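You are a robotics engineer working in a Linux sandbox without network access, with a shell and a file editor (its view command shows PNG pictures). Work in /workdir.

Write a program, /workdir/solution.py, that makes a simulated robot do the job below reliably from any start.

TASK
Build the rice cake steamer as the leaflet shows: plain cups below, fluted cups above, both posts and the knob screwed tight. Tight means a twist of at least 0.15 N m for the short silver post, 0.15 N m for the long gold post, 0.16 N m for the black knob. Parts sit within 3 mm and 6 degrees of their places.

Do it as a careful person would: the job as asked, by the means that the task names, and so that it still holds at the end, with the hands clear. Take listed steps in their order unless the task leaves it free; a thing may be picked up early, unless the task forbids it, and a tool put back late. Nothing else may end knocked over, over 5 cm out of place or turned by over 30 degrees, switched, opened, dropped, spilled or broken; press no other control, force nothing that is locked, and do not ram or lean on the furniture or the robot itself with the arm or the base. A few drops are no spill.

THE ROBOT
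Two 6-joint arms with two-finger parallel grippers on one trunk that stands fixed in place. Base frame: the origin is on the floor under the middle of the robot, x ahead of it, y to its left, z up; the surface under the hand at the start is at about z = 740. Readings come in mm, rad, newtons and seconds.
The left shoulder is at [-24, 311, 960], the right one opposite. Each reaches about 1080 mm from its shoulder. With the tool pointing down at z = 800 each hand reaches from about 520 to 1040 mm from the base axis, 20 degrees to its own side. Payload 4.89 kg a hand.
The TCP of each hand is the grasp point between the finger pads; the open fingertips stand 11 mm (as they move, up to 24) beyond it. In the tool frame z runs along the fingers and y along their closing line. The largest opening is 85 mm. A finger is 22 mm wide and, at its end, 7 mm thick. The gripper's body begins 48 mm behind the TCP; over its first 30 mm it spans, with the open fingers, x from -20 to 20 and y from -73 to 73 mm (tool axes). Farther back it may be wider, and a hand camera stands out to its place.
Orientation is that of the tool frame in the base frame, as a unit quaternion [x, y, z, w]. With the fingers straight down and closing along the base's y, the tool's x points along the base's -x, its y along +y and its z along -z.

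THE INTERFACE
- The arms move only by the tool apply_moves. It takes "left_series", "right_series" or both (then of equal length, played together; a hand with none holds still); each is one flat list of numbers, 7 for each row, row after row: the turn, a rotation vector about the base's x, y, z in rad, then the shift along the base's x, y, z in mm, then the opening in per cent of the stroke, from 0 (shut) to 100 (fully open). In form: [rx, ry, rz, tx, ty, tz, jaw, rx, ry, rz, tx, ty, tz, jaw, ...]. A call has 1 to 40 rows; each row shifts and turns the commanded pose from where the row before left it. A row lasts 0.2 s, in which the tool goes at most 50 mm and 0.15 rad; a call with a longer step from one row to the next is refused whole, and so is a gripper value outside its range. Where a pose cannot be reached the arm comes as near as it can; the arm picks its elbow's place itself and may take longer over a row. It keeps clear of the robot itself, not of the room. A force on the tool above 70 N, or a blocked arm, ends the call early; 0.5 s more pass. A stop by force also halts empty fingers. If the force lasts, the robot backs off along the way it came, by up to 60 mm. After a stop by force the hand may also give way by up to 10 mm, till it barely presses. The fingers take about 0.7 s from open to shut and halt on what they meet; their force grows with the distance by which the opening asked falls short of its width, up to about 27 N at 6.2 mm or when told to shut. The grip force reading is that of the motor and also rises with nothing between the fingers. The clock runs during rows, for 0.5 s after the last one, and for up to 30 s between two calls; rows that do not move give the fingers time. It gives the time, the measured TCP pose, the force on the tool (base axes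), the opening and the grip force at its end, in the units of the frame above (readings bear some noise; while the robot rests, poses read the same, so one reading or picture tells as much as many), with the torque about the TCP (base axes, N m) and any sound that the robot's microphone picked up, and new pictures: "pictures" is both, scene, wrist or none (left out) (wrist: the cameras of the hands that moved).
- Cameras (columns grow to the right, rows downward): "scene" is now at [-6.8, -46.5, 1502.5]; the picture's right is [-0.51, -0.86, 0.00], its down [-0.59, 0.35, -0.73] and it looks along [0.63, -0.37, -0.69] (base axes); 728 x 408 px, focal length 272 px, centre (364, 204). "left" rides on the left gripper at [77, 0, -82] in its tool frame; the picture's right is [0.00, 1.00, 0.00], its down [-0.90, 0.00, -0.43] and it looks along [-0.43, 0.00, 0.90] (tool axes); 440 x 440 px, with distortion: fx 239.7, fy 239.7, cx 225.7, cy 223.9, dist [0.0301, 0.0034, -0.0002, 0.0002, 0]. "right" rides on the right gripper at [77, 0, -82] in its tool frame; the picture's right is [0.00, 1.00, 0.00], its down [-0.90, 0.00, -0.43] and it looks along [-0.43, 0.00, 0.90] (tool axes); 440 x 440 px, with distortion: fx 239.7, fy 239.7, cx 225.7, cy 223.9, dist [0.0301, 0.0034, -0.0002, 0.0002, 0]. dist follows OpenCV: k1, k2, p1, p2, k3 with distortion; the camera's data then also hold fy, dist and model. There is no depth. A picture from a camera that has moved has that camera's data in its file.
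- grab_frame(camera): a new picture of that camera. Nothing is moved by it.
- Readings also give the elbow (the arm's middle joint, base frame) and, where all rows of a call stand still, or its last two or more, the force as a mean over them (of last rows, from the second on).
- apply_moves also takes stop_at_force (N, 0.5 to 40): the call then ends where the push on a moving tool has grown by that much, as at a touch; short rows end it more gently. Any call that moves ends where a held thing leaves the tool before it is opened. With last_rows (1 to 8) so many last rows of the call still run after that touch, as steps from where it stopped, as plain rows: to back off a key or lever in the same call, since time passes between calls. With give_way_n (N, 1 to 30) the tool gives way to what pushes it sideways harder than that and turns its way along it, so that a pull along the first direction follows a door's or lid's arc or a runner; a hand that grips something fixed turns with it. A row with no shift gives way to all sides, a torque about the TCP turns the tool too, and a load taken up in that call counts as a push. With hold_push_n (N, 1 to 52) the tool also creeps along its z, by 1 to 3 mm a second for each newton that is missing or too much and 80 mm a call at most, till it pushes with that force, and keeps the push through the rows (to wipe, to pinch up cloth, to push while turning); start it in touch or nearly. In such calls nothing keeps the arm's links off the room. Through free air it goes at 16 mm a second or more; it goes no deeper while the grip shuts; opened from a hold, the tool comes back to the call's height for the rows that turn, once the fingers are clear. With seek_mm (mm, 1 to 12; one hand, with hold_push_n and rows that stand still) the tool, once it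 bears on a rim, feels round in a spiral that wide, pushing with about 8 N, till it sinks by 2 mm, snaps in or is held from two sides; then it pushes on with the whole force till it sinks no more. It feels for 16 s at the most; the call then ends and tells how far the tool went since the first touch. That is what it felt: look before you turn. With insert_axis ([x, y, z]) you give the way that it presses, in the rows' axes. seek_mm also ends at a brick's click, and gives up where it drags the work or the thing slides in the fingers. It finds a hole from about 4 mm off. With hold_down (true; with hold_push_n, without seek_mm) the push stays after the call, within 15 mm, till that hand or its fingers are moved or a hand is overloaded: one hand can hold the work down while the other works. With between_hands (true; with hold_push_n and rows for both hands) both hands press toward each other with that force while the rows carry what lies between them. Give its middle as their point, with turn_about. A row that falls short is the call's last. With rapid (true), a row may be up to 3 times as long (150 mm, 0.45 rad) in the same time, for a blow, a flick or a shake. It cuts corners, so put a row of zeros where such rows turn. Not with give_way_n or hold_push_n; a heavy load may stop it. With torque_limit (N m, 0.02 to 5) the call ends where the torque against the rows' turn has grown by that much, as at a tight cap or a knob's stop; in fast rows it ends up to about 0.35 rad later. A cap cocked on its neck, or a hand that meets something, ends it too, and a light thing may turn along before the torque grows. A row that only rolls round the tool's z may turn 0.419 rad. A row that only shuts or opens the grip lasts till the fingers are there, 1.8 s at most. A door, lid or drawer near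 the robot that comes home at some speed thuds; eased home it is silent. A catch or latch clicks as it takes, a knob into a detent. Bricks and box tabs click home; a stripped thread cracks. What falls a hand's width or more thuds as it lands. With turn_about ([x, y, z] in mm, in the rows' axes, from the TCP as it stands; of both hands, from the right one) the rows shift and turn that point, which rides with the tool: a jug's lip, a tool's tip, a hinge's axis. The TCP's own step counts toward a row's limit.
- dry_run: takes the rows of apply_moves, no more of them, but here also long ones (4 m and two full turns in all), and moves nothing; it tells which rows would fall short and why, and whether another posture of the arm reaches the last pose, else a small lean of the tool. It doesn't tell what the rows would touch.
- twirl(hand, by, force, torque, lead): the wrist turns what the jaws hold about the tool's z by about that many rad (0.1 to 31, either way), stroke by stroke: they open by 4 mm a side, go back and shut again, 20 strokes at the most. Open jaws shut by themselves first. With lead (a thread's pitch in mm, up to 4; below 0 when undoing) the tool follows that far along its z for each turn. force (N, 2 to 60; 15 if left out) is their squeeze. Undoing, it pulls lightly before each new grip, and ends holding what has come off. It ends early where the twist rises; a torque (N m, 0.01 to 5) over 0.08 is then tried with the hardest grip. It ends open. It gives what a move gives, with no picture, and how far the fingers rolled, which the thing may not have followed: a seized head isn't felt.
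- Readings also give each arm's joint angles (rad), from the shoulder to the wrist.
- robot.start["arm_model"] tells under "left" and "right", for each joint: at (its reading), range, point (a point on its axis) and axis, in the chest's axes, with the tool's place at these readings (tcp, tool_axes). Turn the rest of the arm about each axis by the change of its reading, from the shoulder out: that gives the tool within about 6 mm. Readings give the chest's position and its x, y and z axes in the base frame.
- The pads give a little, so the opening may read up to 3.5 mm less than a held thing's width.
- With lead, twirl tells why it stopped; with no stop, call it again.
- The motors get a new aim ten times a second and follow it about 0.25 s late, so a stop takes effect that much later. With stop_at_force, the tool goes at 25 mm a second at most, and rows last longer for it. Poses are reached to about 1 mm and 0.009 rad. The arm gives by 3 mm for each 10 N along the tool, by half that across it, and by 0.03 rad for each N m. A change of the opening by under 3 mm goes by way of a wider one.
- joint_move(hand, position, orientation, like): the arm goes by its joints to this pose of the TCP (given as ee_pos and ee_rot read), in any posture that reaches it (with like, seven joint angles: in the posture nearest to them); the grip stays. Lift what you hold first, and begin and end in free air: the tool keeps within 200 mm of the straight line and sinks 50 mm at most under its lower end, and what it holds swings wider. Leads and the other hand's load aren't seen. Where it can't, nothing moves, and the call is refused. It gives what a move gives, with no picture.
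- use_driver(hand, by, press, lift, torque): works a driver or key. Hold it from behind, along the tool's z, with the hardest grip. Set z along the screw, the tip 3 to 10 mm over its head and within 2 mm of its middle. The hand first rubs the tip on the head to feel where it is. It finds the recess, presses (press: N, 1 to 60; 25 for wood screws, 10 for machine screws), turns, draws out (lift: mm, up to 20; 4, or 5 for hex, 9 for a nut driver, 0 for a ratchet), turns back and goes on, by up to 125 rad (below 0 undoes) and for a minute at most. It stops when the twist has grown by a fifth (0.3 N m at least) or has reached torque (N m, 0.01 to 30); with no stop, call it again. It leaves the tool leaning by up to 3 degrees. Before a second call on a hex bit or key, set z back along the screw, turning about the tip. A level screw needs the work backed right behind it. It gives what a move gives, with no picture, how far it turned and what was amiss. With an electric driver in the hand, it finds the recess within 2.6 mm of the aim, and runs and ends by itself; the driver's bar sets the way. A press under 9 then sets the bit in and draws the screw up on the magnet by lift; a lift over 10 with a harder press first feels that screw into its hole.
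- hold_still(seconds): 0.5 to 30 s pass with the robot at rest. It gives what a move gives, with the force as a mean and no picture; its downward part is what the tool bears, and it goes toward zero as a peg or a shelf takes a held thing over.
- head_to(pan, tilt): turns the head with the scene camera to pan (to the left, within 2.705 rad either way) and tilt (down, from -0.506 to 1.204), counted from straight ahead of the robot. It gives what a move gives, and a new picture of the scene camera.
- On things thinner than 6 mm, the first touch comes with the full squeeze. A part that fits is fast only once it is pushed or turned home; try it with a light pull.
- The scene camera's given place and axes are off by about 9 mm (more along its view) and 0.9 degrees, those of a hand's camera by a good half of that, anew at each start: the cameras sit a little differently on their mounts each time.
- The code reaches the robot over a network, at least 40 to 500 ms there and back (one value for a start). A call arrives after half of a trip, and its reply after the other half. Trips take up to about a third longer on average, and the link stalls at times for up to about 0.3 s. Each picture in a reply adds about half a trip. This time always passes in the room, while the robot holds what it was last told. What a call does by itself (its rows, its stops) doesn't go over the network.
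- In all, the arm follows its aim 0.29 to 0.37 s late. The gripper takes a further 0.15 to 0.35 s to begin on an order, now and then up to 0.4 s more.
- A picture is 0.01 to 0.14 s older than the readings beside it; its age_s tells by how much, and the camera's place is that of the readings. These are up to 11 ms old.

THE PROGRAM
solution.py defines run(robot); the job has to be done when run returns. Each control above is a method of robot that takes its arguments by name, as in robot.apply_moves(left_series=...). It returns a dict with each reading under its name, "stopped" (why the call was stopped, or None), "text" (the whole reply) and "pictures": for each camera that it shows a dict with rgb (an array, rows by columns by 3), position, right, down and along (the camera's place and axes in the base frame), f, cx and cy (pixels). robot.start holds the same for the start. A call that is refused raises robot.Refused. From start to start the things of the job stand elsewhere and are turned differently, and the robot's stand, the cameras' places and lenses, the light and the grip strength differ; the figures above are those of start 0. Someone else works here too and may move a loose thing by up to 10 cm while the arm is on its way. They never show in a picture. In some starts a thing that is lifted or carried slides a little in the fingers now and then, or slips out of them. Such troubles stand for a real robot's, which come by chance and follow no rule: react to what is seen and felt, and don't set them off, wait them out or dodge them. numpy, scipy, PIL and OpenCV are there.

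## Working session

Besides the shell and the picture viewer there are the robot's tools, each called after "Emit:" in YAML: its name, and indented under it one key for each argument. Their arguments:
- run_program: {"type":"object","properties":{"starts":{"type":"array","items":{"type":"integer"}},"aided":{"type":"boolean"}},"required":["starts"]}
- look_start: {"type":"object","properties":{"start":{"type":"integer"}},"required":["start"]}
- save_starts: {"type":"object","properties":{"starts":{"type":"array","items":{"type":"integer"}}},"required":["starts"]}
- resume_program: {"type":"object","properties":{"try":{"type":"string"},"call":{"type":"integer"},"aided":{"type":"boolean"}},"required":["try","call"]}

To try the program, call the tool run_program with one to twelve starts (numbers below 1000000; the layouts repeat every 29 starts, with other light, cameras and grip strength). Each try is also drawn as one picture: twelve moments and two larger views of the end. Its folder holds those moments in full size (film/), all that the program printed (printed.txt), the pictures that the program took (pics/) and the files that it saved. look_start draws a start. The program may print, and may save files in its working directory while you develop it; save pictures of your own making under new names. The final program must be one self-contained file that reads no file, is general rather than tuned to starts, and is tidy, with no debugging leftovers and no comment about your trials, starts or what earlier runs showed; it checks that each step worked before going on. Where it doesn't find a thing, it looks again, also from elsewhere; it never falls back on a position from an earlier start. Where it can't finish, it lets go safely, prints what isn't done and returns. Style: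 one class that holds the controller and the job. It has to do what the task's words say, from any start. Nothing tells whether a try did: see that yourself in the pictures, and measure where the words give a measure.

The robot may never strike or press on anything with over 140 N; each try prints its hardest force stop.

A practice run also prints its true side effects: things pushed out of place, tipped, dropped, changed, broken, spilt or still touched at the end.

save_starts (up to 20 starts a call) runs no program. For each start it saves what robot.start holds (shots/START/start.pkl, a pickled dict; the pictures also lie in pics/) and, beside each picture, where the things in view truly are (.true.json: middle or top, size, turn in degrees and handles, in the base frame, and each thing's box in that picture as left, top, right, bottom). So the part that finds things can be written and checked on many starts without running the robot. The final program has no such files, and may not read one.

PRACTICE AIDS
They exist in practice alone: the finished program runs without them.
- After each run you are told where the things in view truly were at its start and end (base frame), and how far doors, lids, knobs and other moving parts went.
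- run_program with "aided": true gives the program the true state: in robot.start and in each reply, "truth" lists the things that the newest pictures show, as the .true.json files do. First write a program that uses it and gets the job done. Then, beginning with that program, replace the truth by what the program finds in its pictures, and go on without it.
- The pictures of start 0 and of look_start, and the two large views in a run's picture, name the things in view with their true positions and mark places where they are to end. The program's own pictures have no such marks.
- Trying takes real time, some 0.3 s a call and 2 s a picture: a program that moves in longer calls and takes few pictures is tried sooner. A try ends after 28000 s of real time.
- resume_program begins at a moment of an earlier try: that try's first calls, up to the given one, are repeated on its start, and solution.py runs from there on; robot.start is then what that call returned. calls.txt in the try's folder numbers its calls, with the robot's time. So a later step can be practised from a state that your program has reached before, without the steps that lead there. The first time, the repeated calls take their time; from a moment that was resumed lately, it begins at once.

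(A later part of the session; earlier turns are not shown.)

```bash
            x, y, z, tilt_x, tilt_y, grow = (free.get(key, 0.0) for key in ('x', 'y', 'z', 'tilt_x', 'tilt_y', 'grow'))
            return Record(origin=origin + axes @ [x, y, z], grow=grow, tilt=np.hypot(tilt_x, tilt_y), support=0.0,
                          axes=axes @ Rotation.from_rotvec([tilt_x, tilt_y, 0]).as_matrix())

        def outline(values, offset=0.0):
            now = pose(values)
            return self.project(view, now.origin + (local + now.grow * radial + offset) @ now.axes.T)

        def misfit(values):
            return np.sum((outline(values) - pixels) * normal, 1)

        values = np.zeros(len(ranges))
        for search in (True, False, False):
            pixels = outline(values)
            normal = (outline(values, 0.1 * np.cross(UP, radial)) - pixels)[:, ::-1] * [1, -1]
            normal *= np.sign(np.sum((outline(values, 0.1 * radial) - pixels) * normal, 1))[:, None]
            normal /= np.linalg.norm(normal, axis=1)[:, None] + 1e-12
            slopes = np.array([misfit(values + step) for step in np.diag(limits)])
            span = np.ceil(1 + np.abs(slopes).sum(0).max()) if search else 1.5
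            line = pixels[:, None] + np.arange(-span - 0.5, span + 0.6, 0.25)[:, None] * normal[:, None]
            level = map_coordinates(view.rgb[..., channel], [line[..., 1], line[..., 0]], order=3, mode='nearest')
            free = (self.sample(mask, line) > 0.99) & visible[:, None]
            falls = (level[:, :-4] - level[:, 4:]) * (free[:, :-4] & free[:, 4:]) / (level.mean(1)[:, None] + 20)
            falls = np.where(sides == 0, np.abs(falls), falls * sides)
            if search:
                most = 20 if len(ranges) < 4 else 5
                ticks = [np.linspace(-1, 1, 2 * int(min(np.abs(slope).max() / 0.7, most)) + 3) for slope in slopes]
                trials = np.stack(np.meshgrid(*ticks), -1).reshape(-1, len(values))
                columns = np.clip(np.round((trials @ slopes + span) * 4).astype(int), 0, falls.shape[1] - 1)
                values = limits * trials[np.tanh(falls / 0.12)[np.arange(len(local)), columns].sum(1).argmax()]
                continue
            peak = falls.argmax(1)
            good = free.all(1) & (falls.max(1) > 0.035) & (peak > 0) & (peak < falls.shape[1] - 1)
            if good.sum() < 8:
                return pose(values)
            result = least_squares(lambda v: (misfit(v) - (peak / 4 - span))[good], values,
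                                   loss='cauchy', f_scale=0.5, x_scale=limits)
            values = result.x
        found = pose(values)
        found.support = np.sum(np.abs(result.fun) < 1.0) / max(free.all(1).sum(), 12)
        return found

    def measure(self, view, name, xy):
        """The exact place of a part that stands near xy, or None if its outline is not there."""
        shape, mask = KINDS[name], self.unhidden(view)
        if name == 'knob':
            grid, score = self.likeness([view], [mask], shape, xy, 30, 0.5)
            score[np.linalg.norm(grid - xy, axis=-1) > 6] = 0
            return grid[score > score.max() - 0.02].mean(0) if score.max() > 0.7 else None
        rings = [(shape.radius, shape.face, 1)]
        if name in ('spacer', 'plate', 'cover'):
            rings.append((BORE, shape.top, -1))
        found = self.fit_rings(view, mask, rings, np.append(xy, self.table), x=4, y=4, grow=0.5)
        return found.origin[:2] if found.support > 0.45 and abs(found.grow) < 1.5 else None

    def plate_turn(self, view, xy):
        """The direction of a hole of a plate that lies on the bench."""
        pixels = self.project(view, circle(HOLE_CIRCLE, 3, 180) + np.append(xy, self.table))[None]
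        free, bench = self.sample(self.unhidden(view), pixels)[0], self.sample(view.colours['bench'], pixels)[0]
        waves = along(np.arange(180) * np.pi / 18)
        weights = np.linalg.lstsq(np.c_[waves.T, np.ones(180)] * free[:, None], bench * free, rcond=None)[0]
        return heading(weights) / 5

    # ------------------------------------------------------------------ calibration

    def plate_dots(self, view, xy):
        """The small holes of a plate near xy: their indices in DOTS, and their places as x + iy."""
        grid = level_grid(xy, self.table + 3, 110, 0.4)
        pixels = self.project(view, grid)
        free = self.sample(cv2.erode(self.unhidden(view), np.ones((9, 9)), borderValue=0), pixels)
        light = np.log(self.sample(view.rgb.mean(2), pixels) + 10)
        depth = cv2.morphologyEx(light, cv2.MORPH_BLACKHAT, cv2.getStructuringElement(cv2.MORPH_ELLIPSE, (21, 21)))
        count, labels, stats, _ = cv2.connectedComponentsWithStats((depth > 0.35).astype(np.uint8))
        spots = []
        for i in range(1, count):
            if 40 < stats[i, 4] < 220 and stats[i, 2:4].max() < 20 and free[labels == i].min() > 0.9:
                patch = cv2.dilate((labels == i).astype(np.uint8), np.ones((3, 3))) > 0
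                spots.append(np.average(grid[patch][:, :2], 0, 1 - np.exp(-depth[patch])) @ [1, 1j])
        spots, best, most = np.array(spots), None, 7
        for first in spots:
            for second in spots:
                scale = (second - first) / (DOTS[6] - DOTS[5])
                model = first + scale * (DOTS - DOTS[5])
                if 0.88 < abs(scale) < 1.12 and abs(model.mean() - xy @ [1, 1j]) < 40:
                    distance = np.abs(model[:, None] - spots)
                    met = distance.min(1) < 2.5
                    if met.sum() > most:
                        most = met.sum()
                        best = Record(index=np.flatnonzero(met), spots=spots[distance.argmin(1)[met]],
                                      centre=model.mean(), turn=np.angle(scale))
        return best

    def calibrate(self, xy):
        """Finds how the camera sits on the hand, from the small holes of a plate seen from all round."""
        radial = heading(xy - SHOULDER[:2])
        sightings = []
        for turn, pitch, distance in ((0, 0, 240), (1.3, 0, 230), (0, 0.5, 250), (-1.3, 0, 230), (-0.3, 0, 185)):
            view = self.look_at(xy, distance, radial + turn, pitch)
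            dots = self.plate_dots(view, xy)
            if dots:
                sightings.append((view, dots))
        if len(sightings) < 4:
            return False
        first = sightings[0][1]
        pairs = []
        for view, dots in sightings:
            steps = int(np.round((dots.turn - first.turn) / PITCH))
            spots = np.c_[dots.spots.real, dots.spots.imag, np.full(len(dots.spots), self.table + 3)]
            pairs.append((view, DOTS[dots.index] * np.exp(1j * PITCH * steps), self.project(view, spots)))

        def misfit(values):
            errors = [[(values[2] - self.table) * 2]]
            for view, model, pixels in pairs:
                turned = model * np.exp(1j * values[3])
                points = values[:3] + np.c_[turned.real, turned.imag, np.full(len(model), 3)]
                errors.append((self.project(view, points, values[4:]) - pixels).ravel())
            return np.concatenate(errors)

        result = least_squares(misfit, [first.centre.real, first.centre.imag, self.table, first.turn, *self.mount],
                               loss='soft_l1', f_scale=0.3, x_scale='jac')
        if np.std(result.fun) > 0.45:
            return False
        self.table, self.mount = result.x[2], result.x[4:]
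        return True

    # ------------------------------------------------------------------ the map of the bench

    def survey(self, twist):
        """Pictures of the whole field from above; twist swings all the viewpoints round the shoulder."""
        self.opening = STROKE
        spots = [(reach, np.radians(degrees) + twist) for reach, degrees in SURVEY]
        return [self.look_at(SHOULDER[:2] + reach * along(angle), 400, angle + 2 * twist, -0.15) for reach, angle in spots]

    def chart(self, views):
        """Finds the bench's outline, the parts on it and the room between the other things."""
        grid = level_grid(FIELD_CENTRE, self.table, FIELD_HALF, 4)
        shown = [self.sample(view.colours['bench'] * self.unhidden(view), self.project(view, grid)) for view in views]
        green = (np.max(shown, 0) > 0.4).astype(np.uint8)
        _, labels, stats, _ = cv2.connectedComponentsWithStats(cv2.morphologyEx(green, cv2.MORPH_OPEN, np.ones((5, 5))))
        rows, columns = np.nonzero((labels > 0) & (stats[labels, 4] >= stats[1:, 4].max(initial=0) / 20))
        outline = np.zeros_like(green)
        if len(rows):
            cv2.fillConvexPoly(outline, cv2.convexHull(np.c_[columns, rows].astype(np.int32)), 1)
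        self.bench = Record(inside=4 * cv2.distanceTransform(outline, cv2.DIST_L2, 5), spots=grid[..., :2].reshape(-1, 2))
        self.parts = self.detect(views, FIELD_CENTRE, FIELD_HALF, KINDS if self.axis is None else LOOSE)
        for part in self.parts:
            if part.score > 0.8:
                green[np.linalg.norm(grid[..., :2] - part.xy, axis=-1) < KINDS[part.name].radius + 20] = 1
        self.bench.room = 4 * cv2.distanceTransform(cv2.medianBlur(green, 5) * outline, cv2.DIST_L2, 5).ravel()

    def take_note(self, view, xy):
        """Brings the map up to date with the parts that a picture shows round a spot."""
        for new in self.detect([view], xy, 200, LOOSE):
            old = next((p for p in self.parts if p.name == new.name and gap(p.xy, new.xy) < KINDS[p.name].radius), None)
            if old and new.score > min(old.score, 0.8):
                old.xy, old.score = new.xy, max(old.score, new.score)
            elif not old and new.score > 0.78:
                self.parts.append(new)

    def look_round(self, xy):
        self.opening = STROKE
        self.take_note(self.look_at(xy, 360, heading(xy - SHOULDER[:2]), -0.1), xy)

    def missed(self, part):
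        return sum(miss.name == part.name and gap(miss.xy, part.xy) < 15 for miss in self.misses)

    def prepare(self):
        """Parks the left arm, calibrates the camera and finds the pan and the parts."""
        way = LEFT_REST - self.state['left_ee_pos']
        count = int(np.linalg.norm(way) / 35) + 1
        self.state = self.robot.apply_moves(left_series=[0, 0, 0, *map(float, way / count), 100] * count)
        calibrated = False
        for twist in (0.0, 0.12, -0.12):
            views = self.survey(twist)
            if not calibrated:
                plates = self.detect(views, FIELD_CENTRE, FIELD_HALF, ['plate'], 4.0)[:2]
                calibrated = any(self.calibrate(p.xy) for p in sorted(plates, key=lambda p: gap(p.xy, SHOULDER)))
            self.chart(views)
            pans = [part for part in self.parts if part.name == 'pan']
            if calibrated and pans:
                self.axis, self.facing = pans[0].xy, heading(pans[0].xy)
                self.parts = [part for part in self.parts if part.name != 'pan']
                return
        raise LookupError('the pan and a plate were not both found')

    # ------------------------------------------------------------------ picking up and putting down

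    def clearance(self, part, place, axes, opening):
        """The least distance between the hand, here and on its way down, and all things but this part."""
        half, tip = opening / 2, tip_length(opening)
        points = [(x, side * y, z) for side in (-1, 1) for depth, y, z in (
            (11, half, tip), (11, half + 8, tip), (12, half + 14, tip - 22), (18, half + 28, tip - 44),
            (20, (half + 100) / 2, -50), (20, 73, -78), (38, 20, -88), (42, 30, -140), (42, 30, -200))
            for x in (-depth, 0, depth)]
        points += [(x, y, z) for x, z in ((65, -80), (99, -80), (99, -120), (-56, -78), (-56, -128)) for y in (-25, 0, 25)]
        points = place + np.array(points) @ axes.T
        pillars = [(self.axis, KINDS['pan'].radius, KINDS['pan'].face), (self.axis, 12, self.rod_top),
                   (self.axis, self.disc.radius, self.disc.face + 18)]
        for other in self.parts:
            if other is not part:
                shape = KINDS[other.name]
                pillars += [(other.xy, shape.radius, shape.face + 6), (other.xy, min(13, shape.radius), shape.top)]
                if other.name == 'cover':
                    pillars.append((other.xy, 50, 18))
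        return min(np.maximum(np.linalg.norm(points[:, :2] - xy, axis=1) - radius, points[:, 2] - self.table - top).min()
                   for xy, radius, top in pillars)

    def grasp_place(self, name, xy, yaw, pitch):
        """Where the tool stands to hold a part; a leaning hand takes it with the corner of its pads."""
        shape, axes = KINDS[name], attitude(yaw, pitch)
        tip = tip_length(shape.width)
        corner = 11 * np.clip(pitch / 0.78, -1, 1)
        contact = np.append(xy, self.table + shape.grasp - tip + (11 - abs(corner)) * abs(np.sin(pitch)))
        return contact - axes @ [corner, 0, tip]

    @staticmethod
    def leaning_yaw(xy, pitch):
        """The yaw at which a hand with this pitch has its wrist towards the shoulder."""
        return heading(xy - SHOULDER[:2]) + (0.25 - np.pi if pitch < -0.1 else 0.0)

    def plan_grasp(self, part):
        """Yaw and pitch for a grasp: upright if it can be reached, and clear of the neighbours."""
        upright = [(self.facing + turn, 0.0) for turn in np.arange(-1.6, 1.61, 0.1)]
        leaning = [(self.leaning_yaw(part.xy, -lean) + turn, -lean)
                   for lean in np.arange(0.2, 0.95, 0.05) for turn in (0, 0.2, 0.4)]
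        best, merit = None, -np.inf
        for yaw, pitch in upright + leaning:
            place = self.grasp_place(part.name, part.xy, yaw, pitch)
            if stretch(place + 20 * UP, yaw, pitch) < FULL_STRETCH - 3:
                room = self.clearance(part, place, attitude(yaw, pitch), KINDS[part.name].width + 16)
                value = min(room, 14) + min(room - 3, 0) * 10 - (30 - 10 * pitch if pitch else 3 * abs(yaw - self.facing))
                if value > merit:
                    best, merit = (yaw, pitch), value
        return best

    def pick(self, part):
        """One attempt to take a part from where the map has it; tells whether it is in the hand."""
        shape, plan = KINDS[part.name], self.plan_grasp(part)
        if plan is None:
            return False
        yaw, pitch = plan
        back = attitude(yaw, pitch / 2)[:, 2] / attitude(yaw, pitch / 2)[2, 2]
        self.opening = STROKE if shape.wide else shape.width + 16
        self.travel(self.grasp_place(part.name, part.xy, yaw, pitch) + back * (118 - shape.grasp), yaw, pitch)
        view = self.picture()
        self.take_note(view, part.xy)
        xy = self.measure(view, part.name, part.xy)
        if xy is None:
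            return False
        turn = self.plate_turn(view, xy) if part.name == 'plate' else 0.0
        place = self.grasp_place(part.name, xy, yaw, pitch)
        self.opening = shape.width + 16
        self.move((place + back * (shape.top - shape.grasp + 30), yaw, pitch))
        touched = self.shift(place - self.aim, 4, stop_at_force=5)
        again = None if touched else self.measure(self.picture(), part.name, xy)
        if again is None or gap(again, xy) > 2.5 or abs(self.grip(0) - shape.width) > 3:
            self.grip(shape.width + 16)
            self.shift(back * 40, 10)
            return False
        foot = self.axes.T @ (np.append(xy, self.table) - self.tcp) * [1, 0, 1]
        self.take_hold(part.name, foot, self.angles[1], turn - self.angles[0])
        self.parts = [other for other in self.parts if other is not part]
        self.shift(back * 12, 6)
        return True

    def take_hold(self, name, foot, lean, turn=0.0):
        """Notes a load: its foot in tool axes, the pitch at which it is upright, and its turn from the yaw."""
        self.held = Record(name=name, foot=foot, lean=lean, turn=turn, width=self.state['right_width'])

    def check_hold(self, view, foot_shows=True):
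        """Makes sure that the load has not slid or tipped in the fingers."""
        name, shape = self.held.name, KINDS[self.held.name]
        if name == 'knob' or not self.picky:
            return
        rings = [(shape.radius - 0.3 * (not shape.wide), 0, 0)]
        if shape.wide:
            rings.append((BORE, shape.top - shape.face, -1))
        elif foot_shows:
            rings.append((shape.foot, -shape.face, 0))
        axes = view.axes * [1, -1, -1]
        origin = self.foot() + axes[:, 2] * shape.face
        found = self.fit_rings(view, self.unhidden(view), rings, origin, axes, 2 * (shape.colour in ('gold', 'red')),
                               x=2, z=4, tilt_x=0.13, tilt_y=0.13)
        limit = np.radians(4 if 'cup' in name else 5)
        if found.support < 0.4 or found.tilt > limit or np.linalg.norm(found.origin - origin) > 4.5:
            raise RuntimeError(f'the {name} has shifted in the fingers')

    def let_go(self, rise):
        name, self.held = self.held.name, None
        self.grip(KINDS[name].width + 9)
        self.shift(UP * rise, 15)

    def set_aside(self):
        """Stands the held part on a free spot in front of the pan, where an upright hand can take it."""
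        name, pitch, spots = self.held.name, self.held.lean, self.bench.spots
        shape = KINDS[name]
        room = np.minimum(self.bench.room, np.linalg.norm(spots - self.axis, axis=1) - KINDS['pan'].radius - 15)
        for other in self.parts:
            room = np.minimum(room, np.linalg.norm(spots - other.xy, axis=1) - KINDS[other.name].radius)
        reach = np.linalg.norm(spots - SHOULDER[:2], axis=1)
        merit = np.minimum(room - shape.radius, 35) - 0.04 * np.linalg.norm(spots - self.tcp[:2], axis=1)
        merit[(reach > 870) | (reach < 450) | (np.linalg.norm(spots, axis=1) > np.linalg.norm(self.axis) - 20)] = -np.inf
        options = []
        for index in np.argsort(-merit)[:1200:15]:
            yaw = self.leaning_yaw(spots[index], pitch)
            place = np.append(spots[index], self.table) - attitude(yaw, pitch) @ self.held.foot
            room = self.clearance(None, place, attitude(yaw, pitch), shape.width + 9)
            options.append((merit[index] + 3 * min(room, 10), spots[index], place, yaw))
        _, xy, place, yaw = max(options, key=lambda option: option[0])
        self.travel(place + UP * 12, yaw, pitch)
        self.shift(UP * (place[2] - 14 - self.aim[2]), 1.5, stop_at_force=2.5)
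        self.let_go(shape.top + 10)
        self.parts.append(Record(name=name, xy=xy, score=1.0))

    def stand_up(self, name, views):
        """Looks for a part of this kind that has fallen over, and stands it on its foot again."""
        shape = KINDS[name]
        found = self.detect_lying(views, name, FIELD_CENTRE, FIELD_HALF, 2.0)
        if found.score < 0.5:
            return
        view = self.look_at(found.xy, 220, heading(found.xy - SHOULDER[:2]), -0.146)
        found = self.detect_lying([view], name, found.xy, 80, 0.7)
        if found.score < 0.65:
            return
        self.parts = [part for part in self.parts if gap(part.xy, found.xy) > shape.radius + 10]
        slope, middle, height = lying_pose(shape)
        contact, depth = np.append(found.xy, self.table + height), min(10.0, height - 7.5)
        low, high = 0.61, 0.61 + slope - np.pi / 2
        neutral = heading(found.xy - SHOULDER[:2]) - 0.2
        options = []
        for direction, pitch, lean in ((found.direction + np.pi, low, high), (found.direction, high, low)):
            yaw = neutral + wrap(direction - neutral)
            axes = attitude(yaw, pitch)
            place = contact - axes[:, 2] * (tip_length(shape.width) - depth)
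            place[2] += max(0.0, self.table + 1.5 + 11 * abs(np.sin(pitch)) + depth * np.cos(pitch) - contact[2])
            wrist_room = np.linalg.norm(self.axis) + 100 - np.linalg.norm((place - 200 * axes[:, 2])[:2])
            if abs(yaw - neutral) < 2.8 and stretch(place + 60 * UP, yaw, pitch) < FULL_STRETCH:
                room = min(self.clearance(None, place, axes, shape.width + 16), wrist_room, 8 + pitch)
                options.append((room, place, yaw, pitch, lean))
        if not options:
            return
        _, place, yaw, pitch, lean = max(options, key=lambda option: option[0])
        self.opening = shape.width + 16
        self.travel(place + UP * 2 * shape.radius, yaw, pitch)
        self.shift(place - self.aim, 3, stop_at_force=5)
        if abs(self.grip(0) - shape.width) > 5:
            self.grip(shape.width + 16)
            return
        foot = contact - middle * np.append(np.cos(slope) * along(found.direction), np.sin(slope))
        self.take_hold(name, self.axes.T @ (foot - self.tcp) * [1, 0, 1], lean)
        self.set_aside()

    def fetch(self, name):
        """Takes a part of this kind with an upright hand, looking for it anew if it has been moved."""
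        twists = [0.0, 0.12, -0.12, 0.05]
        for _ in range(20):
            allowed = 5 - len(twists)
            known = [p for p in self.parts if p.name == name and self.missed(p) <= allowed and p.score > 0.85 - 0.07 * allowed]
            if known:
                part = min(known, key=lambda p: gap(p.xy, SHOULDER) + 1000 * self.missed(p) + 5000 * max(0, 0.85 - p.score))
                if not self.pick(part):
                    self.misses.append(Record(name=name, xy=part.xy))
                    self.parts = [other for other in self.parts if other is not part]
                    self.look_round(part.xy)
                elif abs(self.held.lean) > 0.1:
                    self.set_aside()
                else:
                    return
            elif twists:
                views = self.survey(twists.pop(0))
                self.chart(views)
                sure = any(p.name == name and p.score > 0.85 and not self.missed(p) for p in self.parts)
                if not sure and not KINDS[name].wide:
                    self.stand_up(name, views)
            else:
                break
        raise LookupError(f'no {name} could be picked up')

    # ------------------------------------------------------------------ the rod

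    def find_stack(self):
        """Looks down on the stack and measures where its rod is; a wide load allows only a check."""
        wide = self.held is not None and KINDS[self.held.name].wide
        for higher in (0, 0, 90, 90):
            ahead, height, pitch = (0, self.rod_top + 110, 0.22) if wide else (45, self.disc.face + 170, 0.0)
            self.travel(np.append(self.axis + ahead * along(self.facing), self.table + height + higher), self.facing, pitch)
            view = self.picture()
            if self.held:
                self.check_hold(view)
            mask = self.beside_load(view)
            ring = [(self.disc.radius + self.grow * wide, self.disc.face, 1)]
            found = self.fit_rings(view, mask, ring, np.append(self.axis, self.table), x=9, y=9, **({} if wide else {'grow': 0.7}))
            if found.support > 0.55:
                if not wide:
                    self.axis, self.grow = found.origin[:2], found.grow
                elif gap(found.origin, self.axis) > 2:
                    self.axis = found.origin[:2]
                return view
            grid, score = self.likeness([view], [mask], self.disc, self.axis, 220, 2.0)
            if score.max() > 0.35:
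                self.axis = grid.reshape(-1, 2)[score.argmax()]
        raise RuntimeError('the pan is not to be seen')

    def foot(self):
        return self.tcp + self.axes @ self.held.foot

    def above(self, height):
        return self.foot()[2] - self.table - height

    def hold_over(self, xy, height, yaw):
        """Brings the foot of the load to a point over the stack: first across, then down."""
        point, lean = np.append(xy, self.table + height), self.held.lean
        place = point - attitude(yaw, lean) @ self.held.foot
        self.move((np.append(place[:2], self.aim[2]), yaw, lean), (place, yaw, lean))
        if gap(self.foot(), point) > 1.3:
            self.shift(0.75 * (point - self.foot()) * [1, 1, 0])

    def lower(self, height, beyond):
        """Lowers the load until it bears; returns how far it then is above the height."""
        self.shift(-UP * (self.above(height) + beyond), 2, stop_at_force=3)
        return self.above(height)

    def put_on_rod(self, name, seat):
        """Fetches a part and passes its bore over the rod, down to its seat or the start of its thread."""
        self.fetch(name)
        self.find_stack()
        yaw, seat = self.facing, seat + KINDS[name].thread
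        if name == 'plate' and self.tiers:
            yaw += wrap(self.holes + PLATE_DRAG - self.held.turn - yaw, PITCH)
        self.hold_over(self.axis, self.rod_top + 5 - KINDS[name].mouth, yaw)
        self.lower(seat, 6)
        for reach in (3, 5, 4):
            before = self.above(seat)
            if before > 3:
                self.play([STILL] * 5, hold_push_n=6)
                if self.above(seat) > max(3, before - 3):
                    self.play([STILL] * 3, hold_push_n=7, seek_mm=reach)
                elif self.above(seat) > 3:
                    self.lower(seat, 6)
        if abs(self.above(seat)) > 3:
            raise RuntimeError(f'the {name} does not go down on the rod')

    def slide_on(self, name, seat):
        self.persist(self.put_on_rod, name, seat)
        if name == 'cover' or self.tiers:
            self.disc.radius, self.disc.face = KINDS[name].radius, seat + KINDS[name].face
        if name == 'plate':
            self.holes = self.angles[0] + self.held.turn
            self.tiers.append(seat + KINDS[name].face)
        self.let_go(self.table + self.rod_top + 35 - self.tcp[2])
        if name == 'spacer':
            self.persist(self.find_stack)

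    def regrip(self, name, height):
        """Opens, winds the wrist back by whole flats of the part, and shuts again at this height."""
        shape = KINDS[name]
        flat = 2 * np.pi / shape.facets
        self.grip(shape.width + 10)
        self.roll(flat * int((self.state['right_joint angles'][6] + ROLL_RANGE) / flat), 0.41,
                  self.table + height + shape.grasp - self.aim[2])
        return abs(self.grip(0) - shape.width) < 4

    def tighten(self, name, seat):
        """Runs the part down its thread, then turns it in small steps; tells whether it came tight.

        The downward push keeps the pan from turning along.
        """
        run = 2 * np.pi * KINDS[name].thread
        turned, twists, hindered = 0.0, [0.0], False
        while turned < run + 4 * np.pi and len(twists) < 150:
            wrist, before = self.state['right_joint angles'][6], self.angles[0]
            strained = sum(twist > 0.12 for twist in twists)
            if twists[-1] >= TWIST and np.sort(twists)[-2] > 0.1 or strained > 24:
                return np.mean(np.sort(twists)[-2:]) > 0.165
            if wrist > ROLL_RANGE - 0.2:
                if not self.regrip(name, seat + max(0, run - turned) / (2 * np.pi)):
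                    return False
                continue
            if turned < run - 0.55 and not hindered:
                hindered = bool(self.roll(-min(ROLL_RANGE - wrist, run - 0.4 - turned), 0.3, hold_push_n=5, torque_limit=0.14))
            else:
                self.roll(-0.05 if twists[-1] > 0.07 else -0.12, 0.12, hold_push_n=9 + strained / 4, hold_down=True)
                twists.append(self.state['right_wrist_torque'][2])
                hindered = len(twists) < 4 or max(twists[-3:]) > 0.07
            turned += before - self.angles[0]
        return False

    def screw_on(self, name, seat):
        self.persist(self.put_on_rod, name, seat)
        load, self.held = self.held, None
        try:
            tight = self.tighten(name, seat)
        finally:
            self.held, self.rod_top = load, seat + KINDS[name].top
            self.let_go(self.table + self.rod_top + 35 - self.tcp[2])
        if not tight:
            raise RuntimeError(f'the {name} does not come tight')

    # ------------------------------------------------------------------ the cups

    def find_holes(self):
        """Measures where the top plate is and, from the small holes between the large ones, its turn."""
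        view = self.find_stack()
        turns = self.holes + np.radians(np.arange(-36, 36, 0.5))
        spots = (DOTS * np.exp(1j * turns)[:, None])[..., None] + np.append(0, 4.2 * np.exp(1j * np.arange(8) * np.pi / 4))
        points = np.stack([spots.real, spots.imag, np.full(spots.shape, self.tiers[-1])], -1) + np.append(self.axis, self.table)
        pixels = self.project(view, points).reshape(len(turns), -1, 2)
        light = self.sample(np.log(cv2.GaussianBlur(view.rgb.mean(2), (0, 0), 0.8) + 10), pixels).reshape(spots.shape)
        free = self.sample(self.beside_load(view), pixels).reshape(spots.shape).min(-1)
        score = (np.clip(np.sort(light[..., 1:], -1)[..., 1] - light[..., 0], 0, 0.3) * free).sum(1)
        if score.max() < 0.5:
            raise RuntimeError('the holes of the plate are not to be seen')
        self.holes = np.average(turns, weights=np.maximum(score - 0.7 * score.max(), 0))
        return view

    def hole(self, index):
        """The middle of a hole in the top plate, and the yaw at which the fingers clear the post."""
        direction = self.holes + index * PITCH
        return self.axis + HOLE_CIRCLE * along(direction), self.facing + wrap(direction - self.facing, np.pi)

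    def place_cup(self, name, seat):
        self.fetch(name)
        self.find_holes()
        index = min(set(range(5)) - self.filled)
        xy, yaw = self.hole(index)
        self.hold_over(xy, self.tiers[-1] + 4, yaw)
        if self.lower(seat, 0.5) > 2.5 and self.lower(seat, 0.5) > 2.5:
            raise RuntimeError(f'the {name} does not go into its hole')
        self.check_hold(self.picture(), foot_shows=False)
        self.filled.add(index)
        self.let_go(25)

    def take_out(self, name, seat, index):
        """Lifts whatever cup is in a hole out of it, and stands it on the bench."""
        shape = KINDS[name]
        xy, yaw = self.hole(index)
        place = np.append(xy, self.table + seat + shape.grasp)
        self.filled.discard(index)
        self.opening = shape.width + 13
        self.travel(place + 35 * UP, yaw, 0.0)
        self.shift(place - self.aim, 3, stop_at_force=4)
        if self.grip(0) > 2 * shape.foot - 6:
            self.take_hold(name, UP * shape.grasp, 0.0)
            self.shift(UP * 20, 4)
            self.set_aside()
        else:
            self.grip(shape.width)

    def inspect(self, name, seat):
        """Compares the holes with what was put into them, and takes out cups that sit badly."""
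        view = self.find_holes()
        mask, strays = self.unhidden(view), []
        for index in range(5):
            middle = np.append(self.hole(index)[0], self.table + self.tiers[-1])
            bare = self.fit_rings(view, mask, [(HOLE_RADIUS, 0, -1)], middle, x=1.5, y=1.5).support
            rim = self.fit_rings(view, mask, [(KINDS[name].radius, KINDS[name].face - CUP_SINK, 0)], middle,
                                 channel=2 * (KINDS[name].colour == 'gold'), x=5, y=5)
            if bare > 0.78 and rim.support < 0.5:
                self.filled.discard(index)
            elif index not in self.filled:
                strays.append(index)
            elif (gap(rim.origin, middle) > 2.8 or rim.support < 0.4) and index not in self.redone:
                self.redone.add(index)
                strays.append(index)
        for index in strays:
            self.take_out(name, seat, index)

    def fill(self, name, seat):
        self.filled, self.redone = set(), set()
        for _ in range(12):
            self.persist(self.place_cup, name, seat, tidy=self.inspect)
            if len(self.filled) == 5:
                self.persist(self.inspect, name, seat)
            if len(self.filled) == 5:
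                return
        raise RuntimeError(f'the {name}s do not stay in their holes')

    # ------------------------------------------------------------------ the job

    def withdraw(self):
        """Lifts the hand clear and puts down what it holds."""
        self.shift(UP * max(0, self.safe_height(self.tcp, self.tcp) - self.tcp[2]), 8)
        if self.held:
            self.set_aside()

    def persist(self, step, *arguments, tidy=None):
        """Does a step; after a setback it clears up, looks where the hand was, and tries again."""
        for attempt in range(6):
            self.picky = attempt < 3
            try:
                if attempt:
                    spot, loaded = self.tcp[:2], bool(self.held)
                    self.withdraw()
                    if not loaded:
                        self.look_round(spot)
                    if tidy:
                        tidy(*arguments)
                return step(*arguments)
            except (RuntimeError, self.robot.Refused) as trouble:
                print(f'Setback: {trouble}.')
        raise RuntimeError('the setbacks do not end')

    def build(self):
        steps = list(STEPS)
        try:
            self.prepare()
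            while steps:
                name, seat = steps[0]
                action = self.fill if 'cup' in name else self.screw_on if KINDS[name].thread else self.slide_on
                action(name, seat)
                steps.pop(0)
            print('The steamer is built.')
        except (RuntimeError, LookupError, self.robot.Refused) as trouble:
            print(f'Given up: {trouble}. Not done: {", ".join(name for name, _ in steps)}.')
        try:
            self.withdraw()
            self.opening = STROKE
            self.shift(UP * 60)
        except (RuntimeError, self.robot.Refused) as trouble:
            print(f'The hand is not clear: {trouble}.')


def run(robot):
    SteamerBuilder(robot).build()
E
cat > dev.py <<'E'

import pickle, sys, traceback
np.set_printoptions(precision=1, suppress=True, linewidth=200)
TN = {'steamer water pan':'pan','red spacer':'spacer','five-hole plate':'plate','short silver post':'silver post','long gold post':'gold post','black knob':'knob','plain silver cup':'plain cup','fluted gold cup':'fluted cup','cone drip cover':'cover'}
def caller(k):
    f = sys._getframe(k); out = []
    while f and len(out) < 2:
        if f.f_code.co_name not in ('play', 'wrapped', '<genexpr>', '<listcomp>'): out.append(f.f_code.co_name)
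        f = f.f_back
    return out
class Spy:
    def __init__(s, r, log): s.r = r; s.start = r.start; s.Refused = r.Refused; s.n = 0; s.log = log; s.truth = []
    def __getattr__(s, name):
        def f(**kw):
            out = getattr(s.r, name)(**kw); s.n += 1; s.last = out
            if name == 'grab_frame': s.truth = out.get('truth', [])
            else:
                extra = [l[:130] for l in out['text'].split('\n') if l and not l.startswith(('left_', 'right_', 'chest', 'head', 'clock', 'right joints', 'left joints'))]
                s.log.write(f"  #{s.n} t={out['clock']} {'<'.join(caller(2))} rows={len(kw.get('right_series', []))//7} {({k: v for k, v in kw.items() if 'series' not in k}) or ''} p={out['right_ee_pos']} F={out['right_wrist_force']} Tz={out['right_wrist_torque'][2]} w={out['right_width']} g={out['right_gripper_force']} q7={out['right_joint angles'][6]} {extra or ''}\n"); s.log.flush()
            return out
        return f
class Dev(SteamerBuilder):
    def __init__(s, robot):
        s.log = open('log.txt', 'w'); super().__init__(Spy(robot, s.log))
    def note(s, *a):
        s.log.write(f'{s.robot.n} ' + ' '.join(f'{x:.2f}' if isinstance(x, (float, np.floating)) else str(x) for x in a) + '\n'); s.log.flush()
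    def true(s, name, near):
        T = [t for t in s.robot.truth if TN.get(t['name']) == name]
        return min(T, key=lambda t: np.linalg.norm(np.subtract(t['centre'][:len(near)], near))) if T else None
    def picture(s):
        v = super().picture(); tag = caller(2)[0]
        st = {k: x for k, x in vars(s).items() if k not in ('robot', 'log', 'state', 'bench')}
        if s.bench: st['bench'] = Record(inside=np.minimum(s.bench.inside, 255).astype(np.uint8))
        pickle.dump(dict(shot=s.robot.last['pictures']['right'], state={k: x for k, x in s.state.items() if k != 'pictures'}, truth=s.robot.truth, me=st), open(f'v{s.robot.n:04d}_{tag}.pkl', 'wb'))
        return v
    def fit_rings(s, view, mask, rings, origin, *a, **k):
        r = super().fit_rings(view, mask, rings, origin, *a, **k); tag = caller(2)[0]; extra = []
        if tag == 'check_hold':
            t = s.true(s.held.name, s.tcp)
            extra = [s.held.name, 'tilt', np.degrees(r.tilt)] + (['true', abs(t['tilt'] - abs(np.degrees(s.angles[1])))] if t else [])
        if tag == 'find_stack':
            t = s.true('pan', origin); extra = ['err', r.origin[:2] - t['centre'][:2]] if t else []
        s.note('fit', tag, r.support, 'd', float(np.linalg.norm(r.origin - origin)), 'grow', float(r.grow), *extra); return r
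    def measure(s, view, name, xy):
        r = super().measure(view, name, xy); t = s.true(name, xy)
        s.note('measure', name, xy, *(['NONE', t and t['centre']] if r is None else ['err', r - t['centre'][:2]] if t else [r])); return r
    def calibrate(s, xy):
        r = super().calibrate(xy); s.note('calib', r, s.table, s.mount[:3], s.mount[3:] * 1000); return r
    def chart(s, *a):
        super().chart(*a); s.note('chart', [(p.name, *map(int, p.xy), round(float(p.score), 2)) for p in s.parts])
    def find_holes(s):
        old = s.holes; v = super().find_holes(); t = s.true('plate', [*s.axis, 745 + s.tiers[-1]])
        s.note('holes', np.degrees(s.holes - old), np.degrees(wrap(np.radians(t['yaw'] + 18) - s.holes, PITCH)) if t else ''); return v
    def lower(s, *a):
        r = super().lower(*a); s.note('lower', s.held.name, r); return r
    def detect_lying(s, *a):
        r = super().detect_lying(*a); s.note('LYING', vars(r)); return r
    def set_aside(s):
        s.note('ASIDE', s.held.name, s.held.lean); super().set_aside(); s.note('at', s.parts[-1].xy)
    def take_out(s, *a):
        s.note('TAKEOUT', *a); super().take_out(*a)
    def withdraw(s):
        s.note('WITHDRAW'); s.picture(); super().withdraw()
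    def tighten(s, name, seat):
        s.tw, s.turned = [], 0.0; r = super().tighten(name, seat); s.note('TIGHT' if r else 'NOT TIGHT', name, s.turned, 'z', s.tcp[2] - s.table - seat - KINDS[name].grasp, s.tw); return r
    def roll(s, angle, *a, **k):
        b = s.angles[0]; r = super().roll(angle, *a, **k)
        if 'hold_push_n' in k: s.turned += b - s.angles[0]
        if 'hold_down' in k: s.tw.append(int(round(100 * s.state['right_wrist_torque'][2])))
        elif r: s.tw.append('stop')
        return r
def run(robot):
    d = Dev(robot)
    try: d.build(); d.find_stack()
    except Exception: print(traceback.format_exc()[-900:])
E
cat > off.py <<'E'
import pickle,glob,copy,sys,numpy as np,cv2
import main as m
from main import *
np.set_printoptions(precision=2,suppress=True,linewidth=190)
TN = {'steamer water pan':'pan','red spacer':'spacer','five-hole plate':'plate','short silver post':'silver post','long gold post':'gold post','black knob':'knob','plain silver cup':'plain cup','fluted gold cup':'fluted cup','cone drip cover':'cover'}
def load(f):
    d=pickle.load(open(f,'rb'))
    r=Record(start=d['state'],grab_frame=lambda camera:{'pictures':{'right':d['shot']}})
    b=SteamerBuilder(r); vars(b).update(d['me'])
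    if b.bench: b.bench.inside=b.bench.inside.astype(np.float32)
    if hasattr(b.disc,'radius'): b.disc.wide=True
    v=b.picture(); v.shot=d['shot']; v.truth=d['truth']; return b,v
def files(p): return sorted(glob.glob(p))
E
cat > tchart.py <<'E'
from off import *
import time
for run in sys.argv[1:]:
    F=files(run+'/v*look_at.pkl')[:6]; b,_=load(files(run+'/v*pick.pkl')[0]); b.axis=None; b.bench=None
    V=[load(f)[1] for f in F]; t=time.time(); b.chart(V)
    T={(TN[t['name']],*t['centre'][:2]) for v in V for t in v.truth if t['name'] in TN}
    ok=[p for p in b.parts if any(t[0]==p.name and gap(t[1:],p.xy)<6 for t in T)]
    print(run,len(T),len(ok),'min %.2f'%min(p.score for p in ok),'extra',[(p.name,*map(int,p.xy),round(float(p.score),2)) for p in b.parts if not any(p is q for q in ok)],'missing',[t for t in T if not any(t[0]==p.name and gap(t[1:],p.xy)<6 for p in ok)],'%.1fs'%(time.time()-t))
cv2.imwrite('/tmp/m.png',np.hstack([np.minimum(b.bench.inside,255),np.minimum(b.bench.room.reshape(b.bench.inside.shape)*2,255)]))
E
python3 tchart.py runs/016_start1 runs/016_start4 runs/016_start9 runs/015_start0 runs/016_start3
```

```text
runs/016_start1 18 18 min 0.77 extra [('silver post', 988, -664, 1.0), ('silver post', 1002, -656, 1.0), ('silver post', 984, -696, 1.0), ('silver post', 1124, -540, 1.0), ('silver post', 1026, -636, 1.0), ('silver post', 1032, -620, 1.0), ('silver post', 1140, -538, 1.0), ('silver post', 1142, -522, 1.0), ('silver post', 1166, -486, 1.0), ('silver post', 1090, -590, 1.0), ('silver post', 960, -720, 1.0), ('silver post', 286, -932, 0.99), ('silver post', 930, -750, 0.97), ('silver post', 318, -946, 0.94), ('silver post', 318, -542, 0.93), ('silver post', 336, -524, 0.92), ('silver post', 298, -562, 0.92), ('silver post', 238, -622, 0.91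), ('silver post', 334, -952, 0.91), ('silver post', 724, -958, 0.9), ('silver post', 182, -780, 0.89), ('plate', 856, -824, 0.59), ('plate', 236, -846, 0.59), ('silver post', 766, -914, 0.87), ('knob', 272, -700, 0.66), ('plain cup', 304, -724, 0.66), ('silver post', 464, -960, 0.6), ('plain cup', 388, -804, 0.58)] missing [] 9.2s
runs/016_start4 18 18 min 0.76 extra [('silver post', 1122, -540, 1.0), ('silver post', 1154, -514, 1.0), ('silver post', 1166, -494, 1.0), ('silver post', 1094, -580, 1.0), ('silver post', 1072, -604, 0.98), ('silver post', 882, -798, 0.98), ('silver post', 1028, -648, 0.98), ('silver post', 974, -702, 0.98), ('silver post', 1012, -664, 0.98), ('silver post', 1046, -630, 0.98), ('silver post', 326, -530, 0.97), ('silver post', 286, -932, 0.93), ('silver post', 796, -884, 0.91), ('silver post', 724, -958, 0.91), ('silver post', 232, -628, 0.89), ('silver post', 818, -862, 0.89), ('silver post', 768, -912, 0.89), ('silver post', 248, -612, 0.89), ('silver post', 318, -946, 0.88), ('plate', 238, -846, 0.57), ('silver post', 920, -760, 0.86), ('silver post', 182, -780, 0.86), ('silver post', 292, -568, 0.85), ('silver post', 338, -944, 0.84), ('plain cup', 844, -836, 0.74), ('silver post', 468, -960, 0.69), ('knob', 272, -698, 0.67), ('silver post', 970, -296, 0.67), ('plain cup', 304, -724, 0.66), ('plain cup', 202, -658, 0.58), ('plain cup', 352, -504, 0.56), ('plain cup', 388, -802, 0.56)] missing [] 9.9s
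runs/016_start9 18 18 min 0.69 extra [('silver post', 1088, -580, 1.0), ('silver post', 1106, -566, 1.0), ('silver post', 1122, -558, 1.0), ('silver post', 1124, -542, 1.0), ('silver post', 1170, -504, 1.0), ('silver post', 864, -816, 1.0), ('silver post', 980, -700, 0.98), ('silver post', 1004, -676, 0.98), ('silver post', 900, -780, 0.98), ('silver post', 1038, -642, 0.98), ('silver post', 1066, -614, 0.98), ('silver post', 724, -958, 0.95), ('silver post', 336, -524, 0.94), ('silver post', 758, -922, 0.92), ('silver post', 272, -588, 0.91), ('silver post', 296, -564, 0.91), ('silver post', 240, -934, 0.9), ('silver post', 776, -904, 0.89), ('silver post', 802, -860, 0.89), ('silver post', 246, -916, 0.88), ('silver post', 228, -632, 0.86), ('plate', 210, -796, 0.55), ('silver post', 264, -960, 0.85), ('silver post', 214, -646, 0.83), ('plain cup', 834, -846, 0.77), ('silver post', 222, -886, 0.75), ('silver post', 788, -72, 0.61), ('silver post', 836, -438, 0.56), ('plain cup', 354, -836, 0.56), ('silver post', 576, -284, 0.55)] missing [] 9.3s
runs/015_start0 18 18 min 0.83 extra [('silver post', 1126, -540, 1.0), ('silver post', 1136, -526, 1.0), ('silver post', 1170, -486, 1.0), ('silver post', 1096, -578, 1.0), ('silver post', 1032, -644, 0.98), ('silver post', 1012, -664, 0.98), ('silver post', 878, -802, 0.98), ('silver post', 1050, -626, 0.98), ('silver post', 988, -692, 0.98), ('silver post', 906, -774, 0.98), ('silver post', 286, -932, 0.92), ('silver post', 182, -676, 0.9), ('silver post', 226, -634, 0.9), ('silver post', 200, -660, 0.89), ('silver post', 254, -606, 0.89), ('silver post', 724, -958, 0.89), ('silver post', 796, -884, 0.88), ('silver post', 762, -918, 0.87), ('plate', 238, -846, 0.57), ('silver post', 818, -862, 0.87), ('silver post', 324, -536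, 0.86), ('silver post', 292, -568, 0.85), ('silver post', 182, -780, 0.83), ('silver post', 338, -946, 0.83), ('silver post', 318, -946, 0.82), ('plain cup', 844, -836, 0.72), ('silver post', 410, -446, 0.69), ('silver post', 786, -70, 0.68), ('silver post', 806, -50, 0.67), ('knob', 272, -700, 0.66), ('plain cup', 304, -724, 0.65), ('silver post', 472, -960, 0.64), ('plain cup', 388, -804, 0.56)] missing [] 9.7s
runs/016_start3 17 17 min 0.83 extra [('silver post', 1078, -572, 1.0), ('silver post', 1116, -546, 1.0), ('silver post', 1130, -538, 1.0), ('silver post', 1026, -624, 1.0), ('silver post', 1166, -488, 1.0), ('silver post', 1102, -574, 1.0), ('silver post', 988, -688, 0.98), ('knob', 518, -512, 0.96), ('silver post', 924, -756, 0.96), ('silver post', 286, -932, 0.96), ('silver post', 786, -894, 0.96), ('silver post', 724, -958, 0.95), ('silver post', 758, -922, 0.95), ('silver post', 822, -858, 0.94), ('silver post', 198, -662, 0.93), ('silver post', 252, -608, 0.92), ('plain cup', 1054, -622, 0.91), ('silver post', 316, -544, 0.91), ('silver post', 290, -570, 0.9), ('silver post', 840, -814, 0.9), ('silver post', 318, -946, 0.89), ('plate', 238, -846, 0.58), ('silver post', 334, -526, 0.87), ('silver post', 338, -946, 0.87), ('silver post', 182, -780, 0.86), ('silver post', 888, -792, 0.8), ('silver post', 398, -458, 0.78), ('knob', 272, -700, 0.66), ('plain cup', 304, -724, 0.66), ('silver post', 654, -198, 0.62), ('silver post', 672, -180, 0.61), ('silver post', 692, -160, 0.61), ('silver post', 736, -116, 0.6), ('silver post', 714, -138, 0.6), ('plain cup', 788, -64, 0.59), ('gold post', 954, -106, 0.58), ('gold post', 940, -92, 0.58), ('gold post', 976, -128, 0.58), ('plain cup', 818, -34, 0.56)] missing [] 9.3s[ WARN:0@50.671] global loadsave.cpp:1063 imwrite_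 Unsupported depth image for selected encoder is fallbacked to CV_8U.
```

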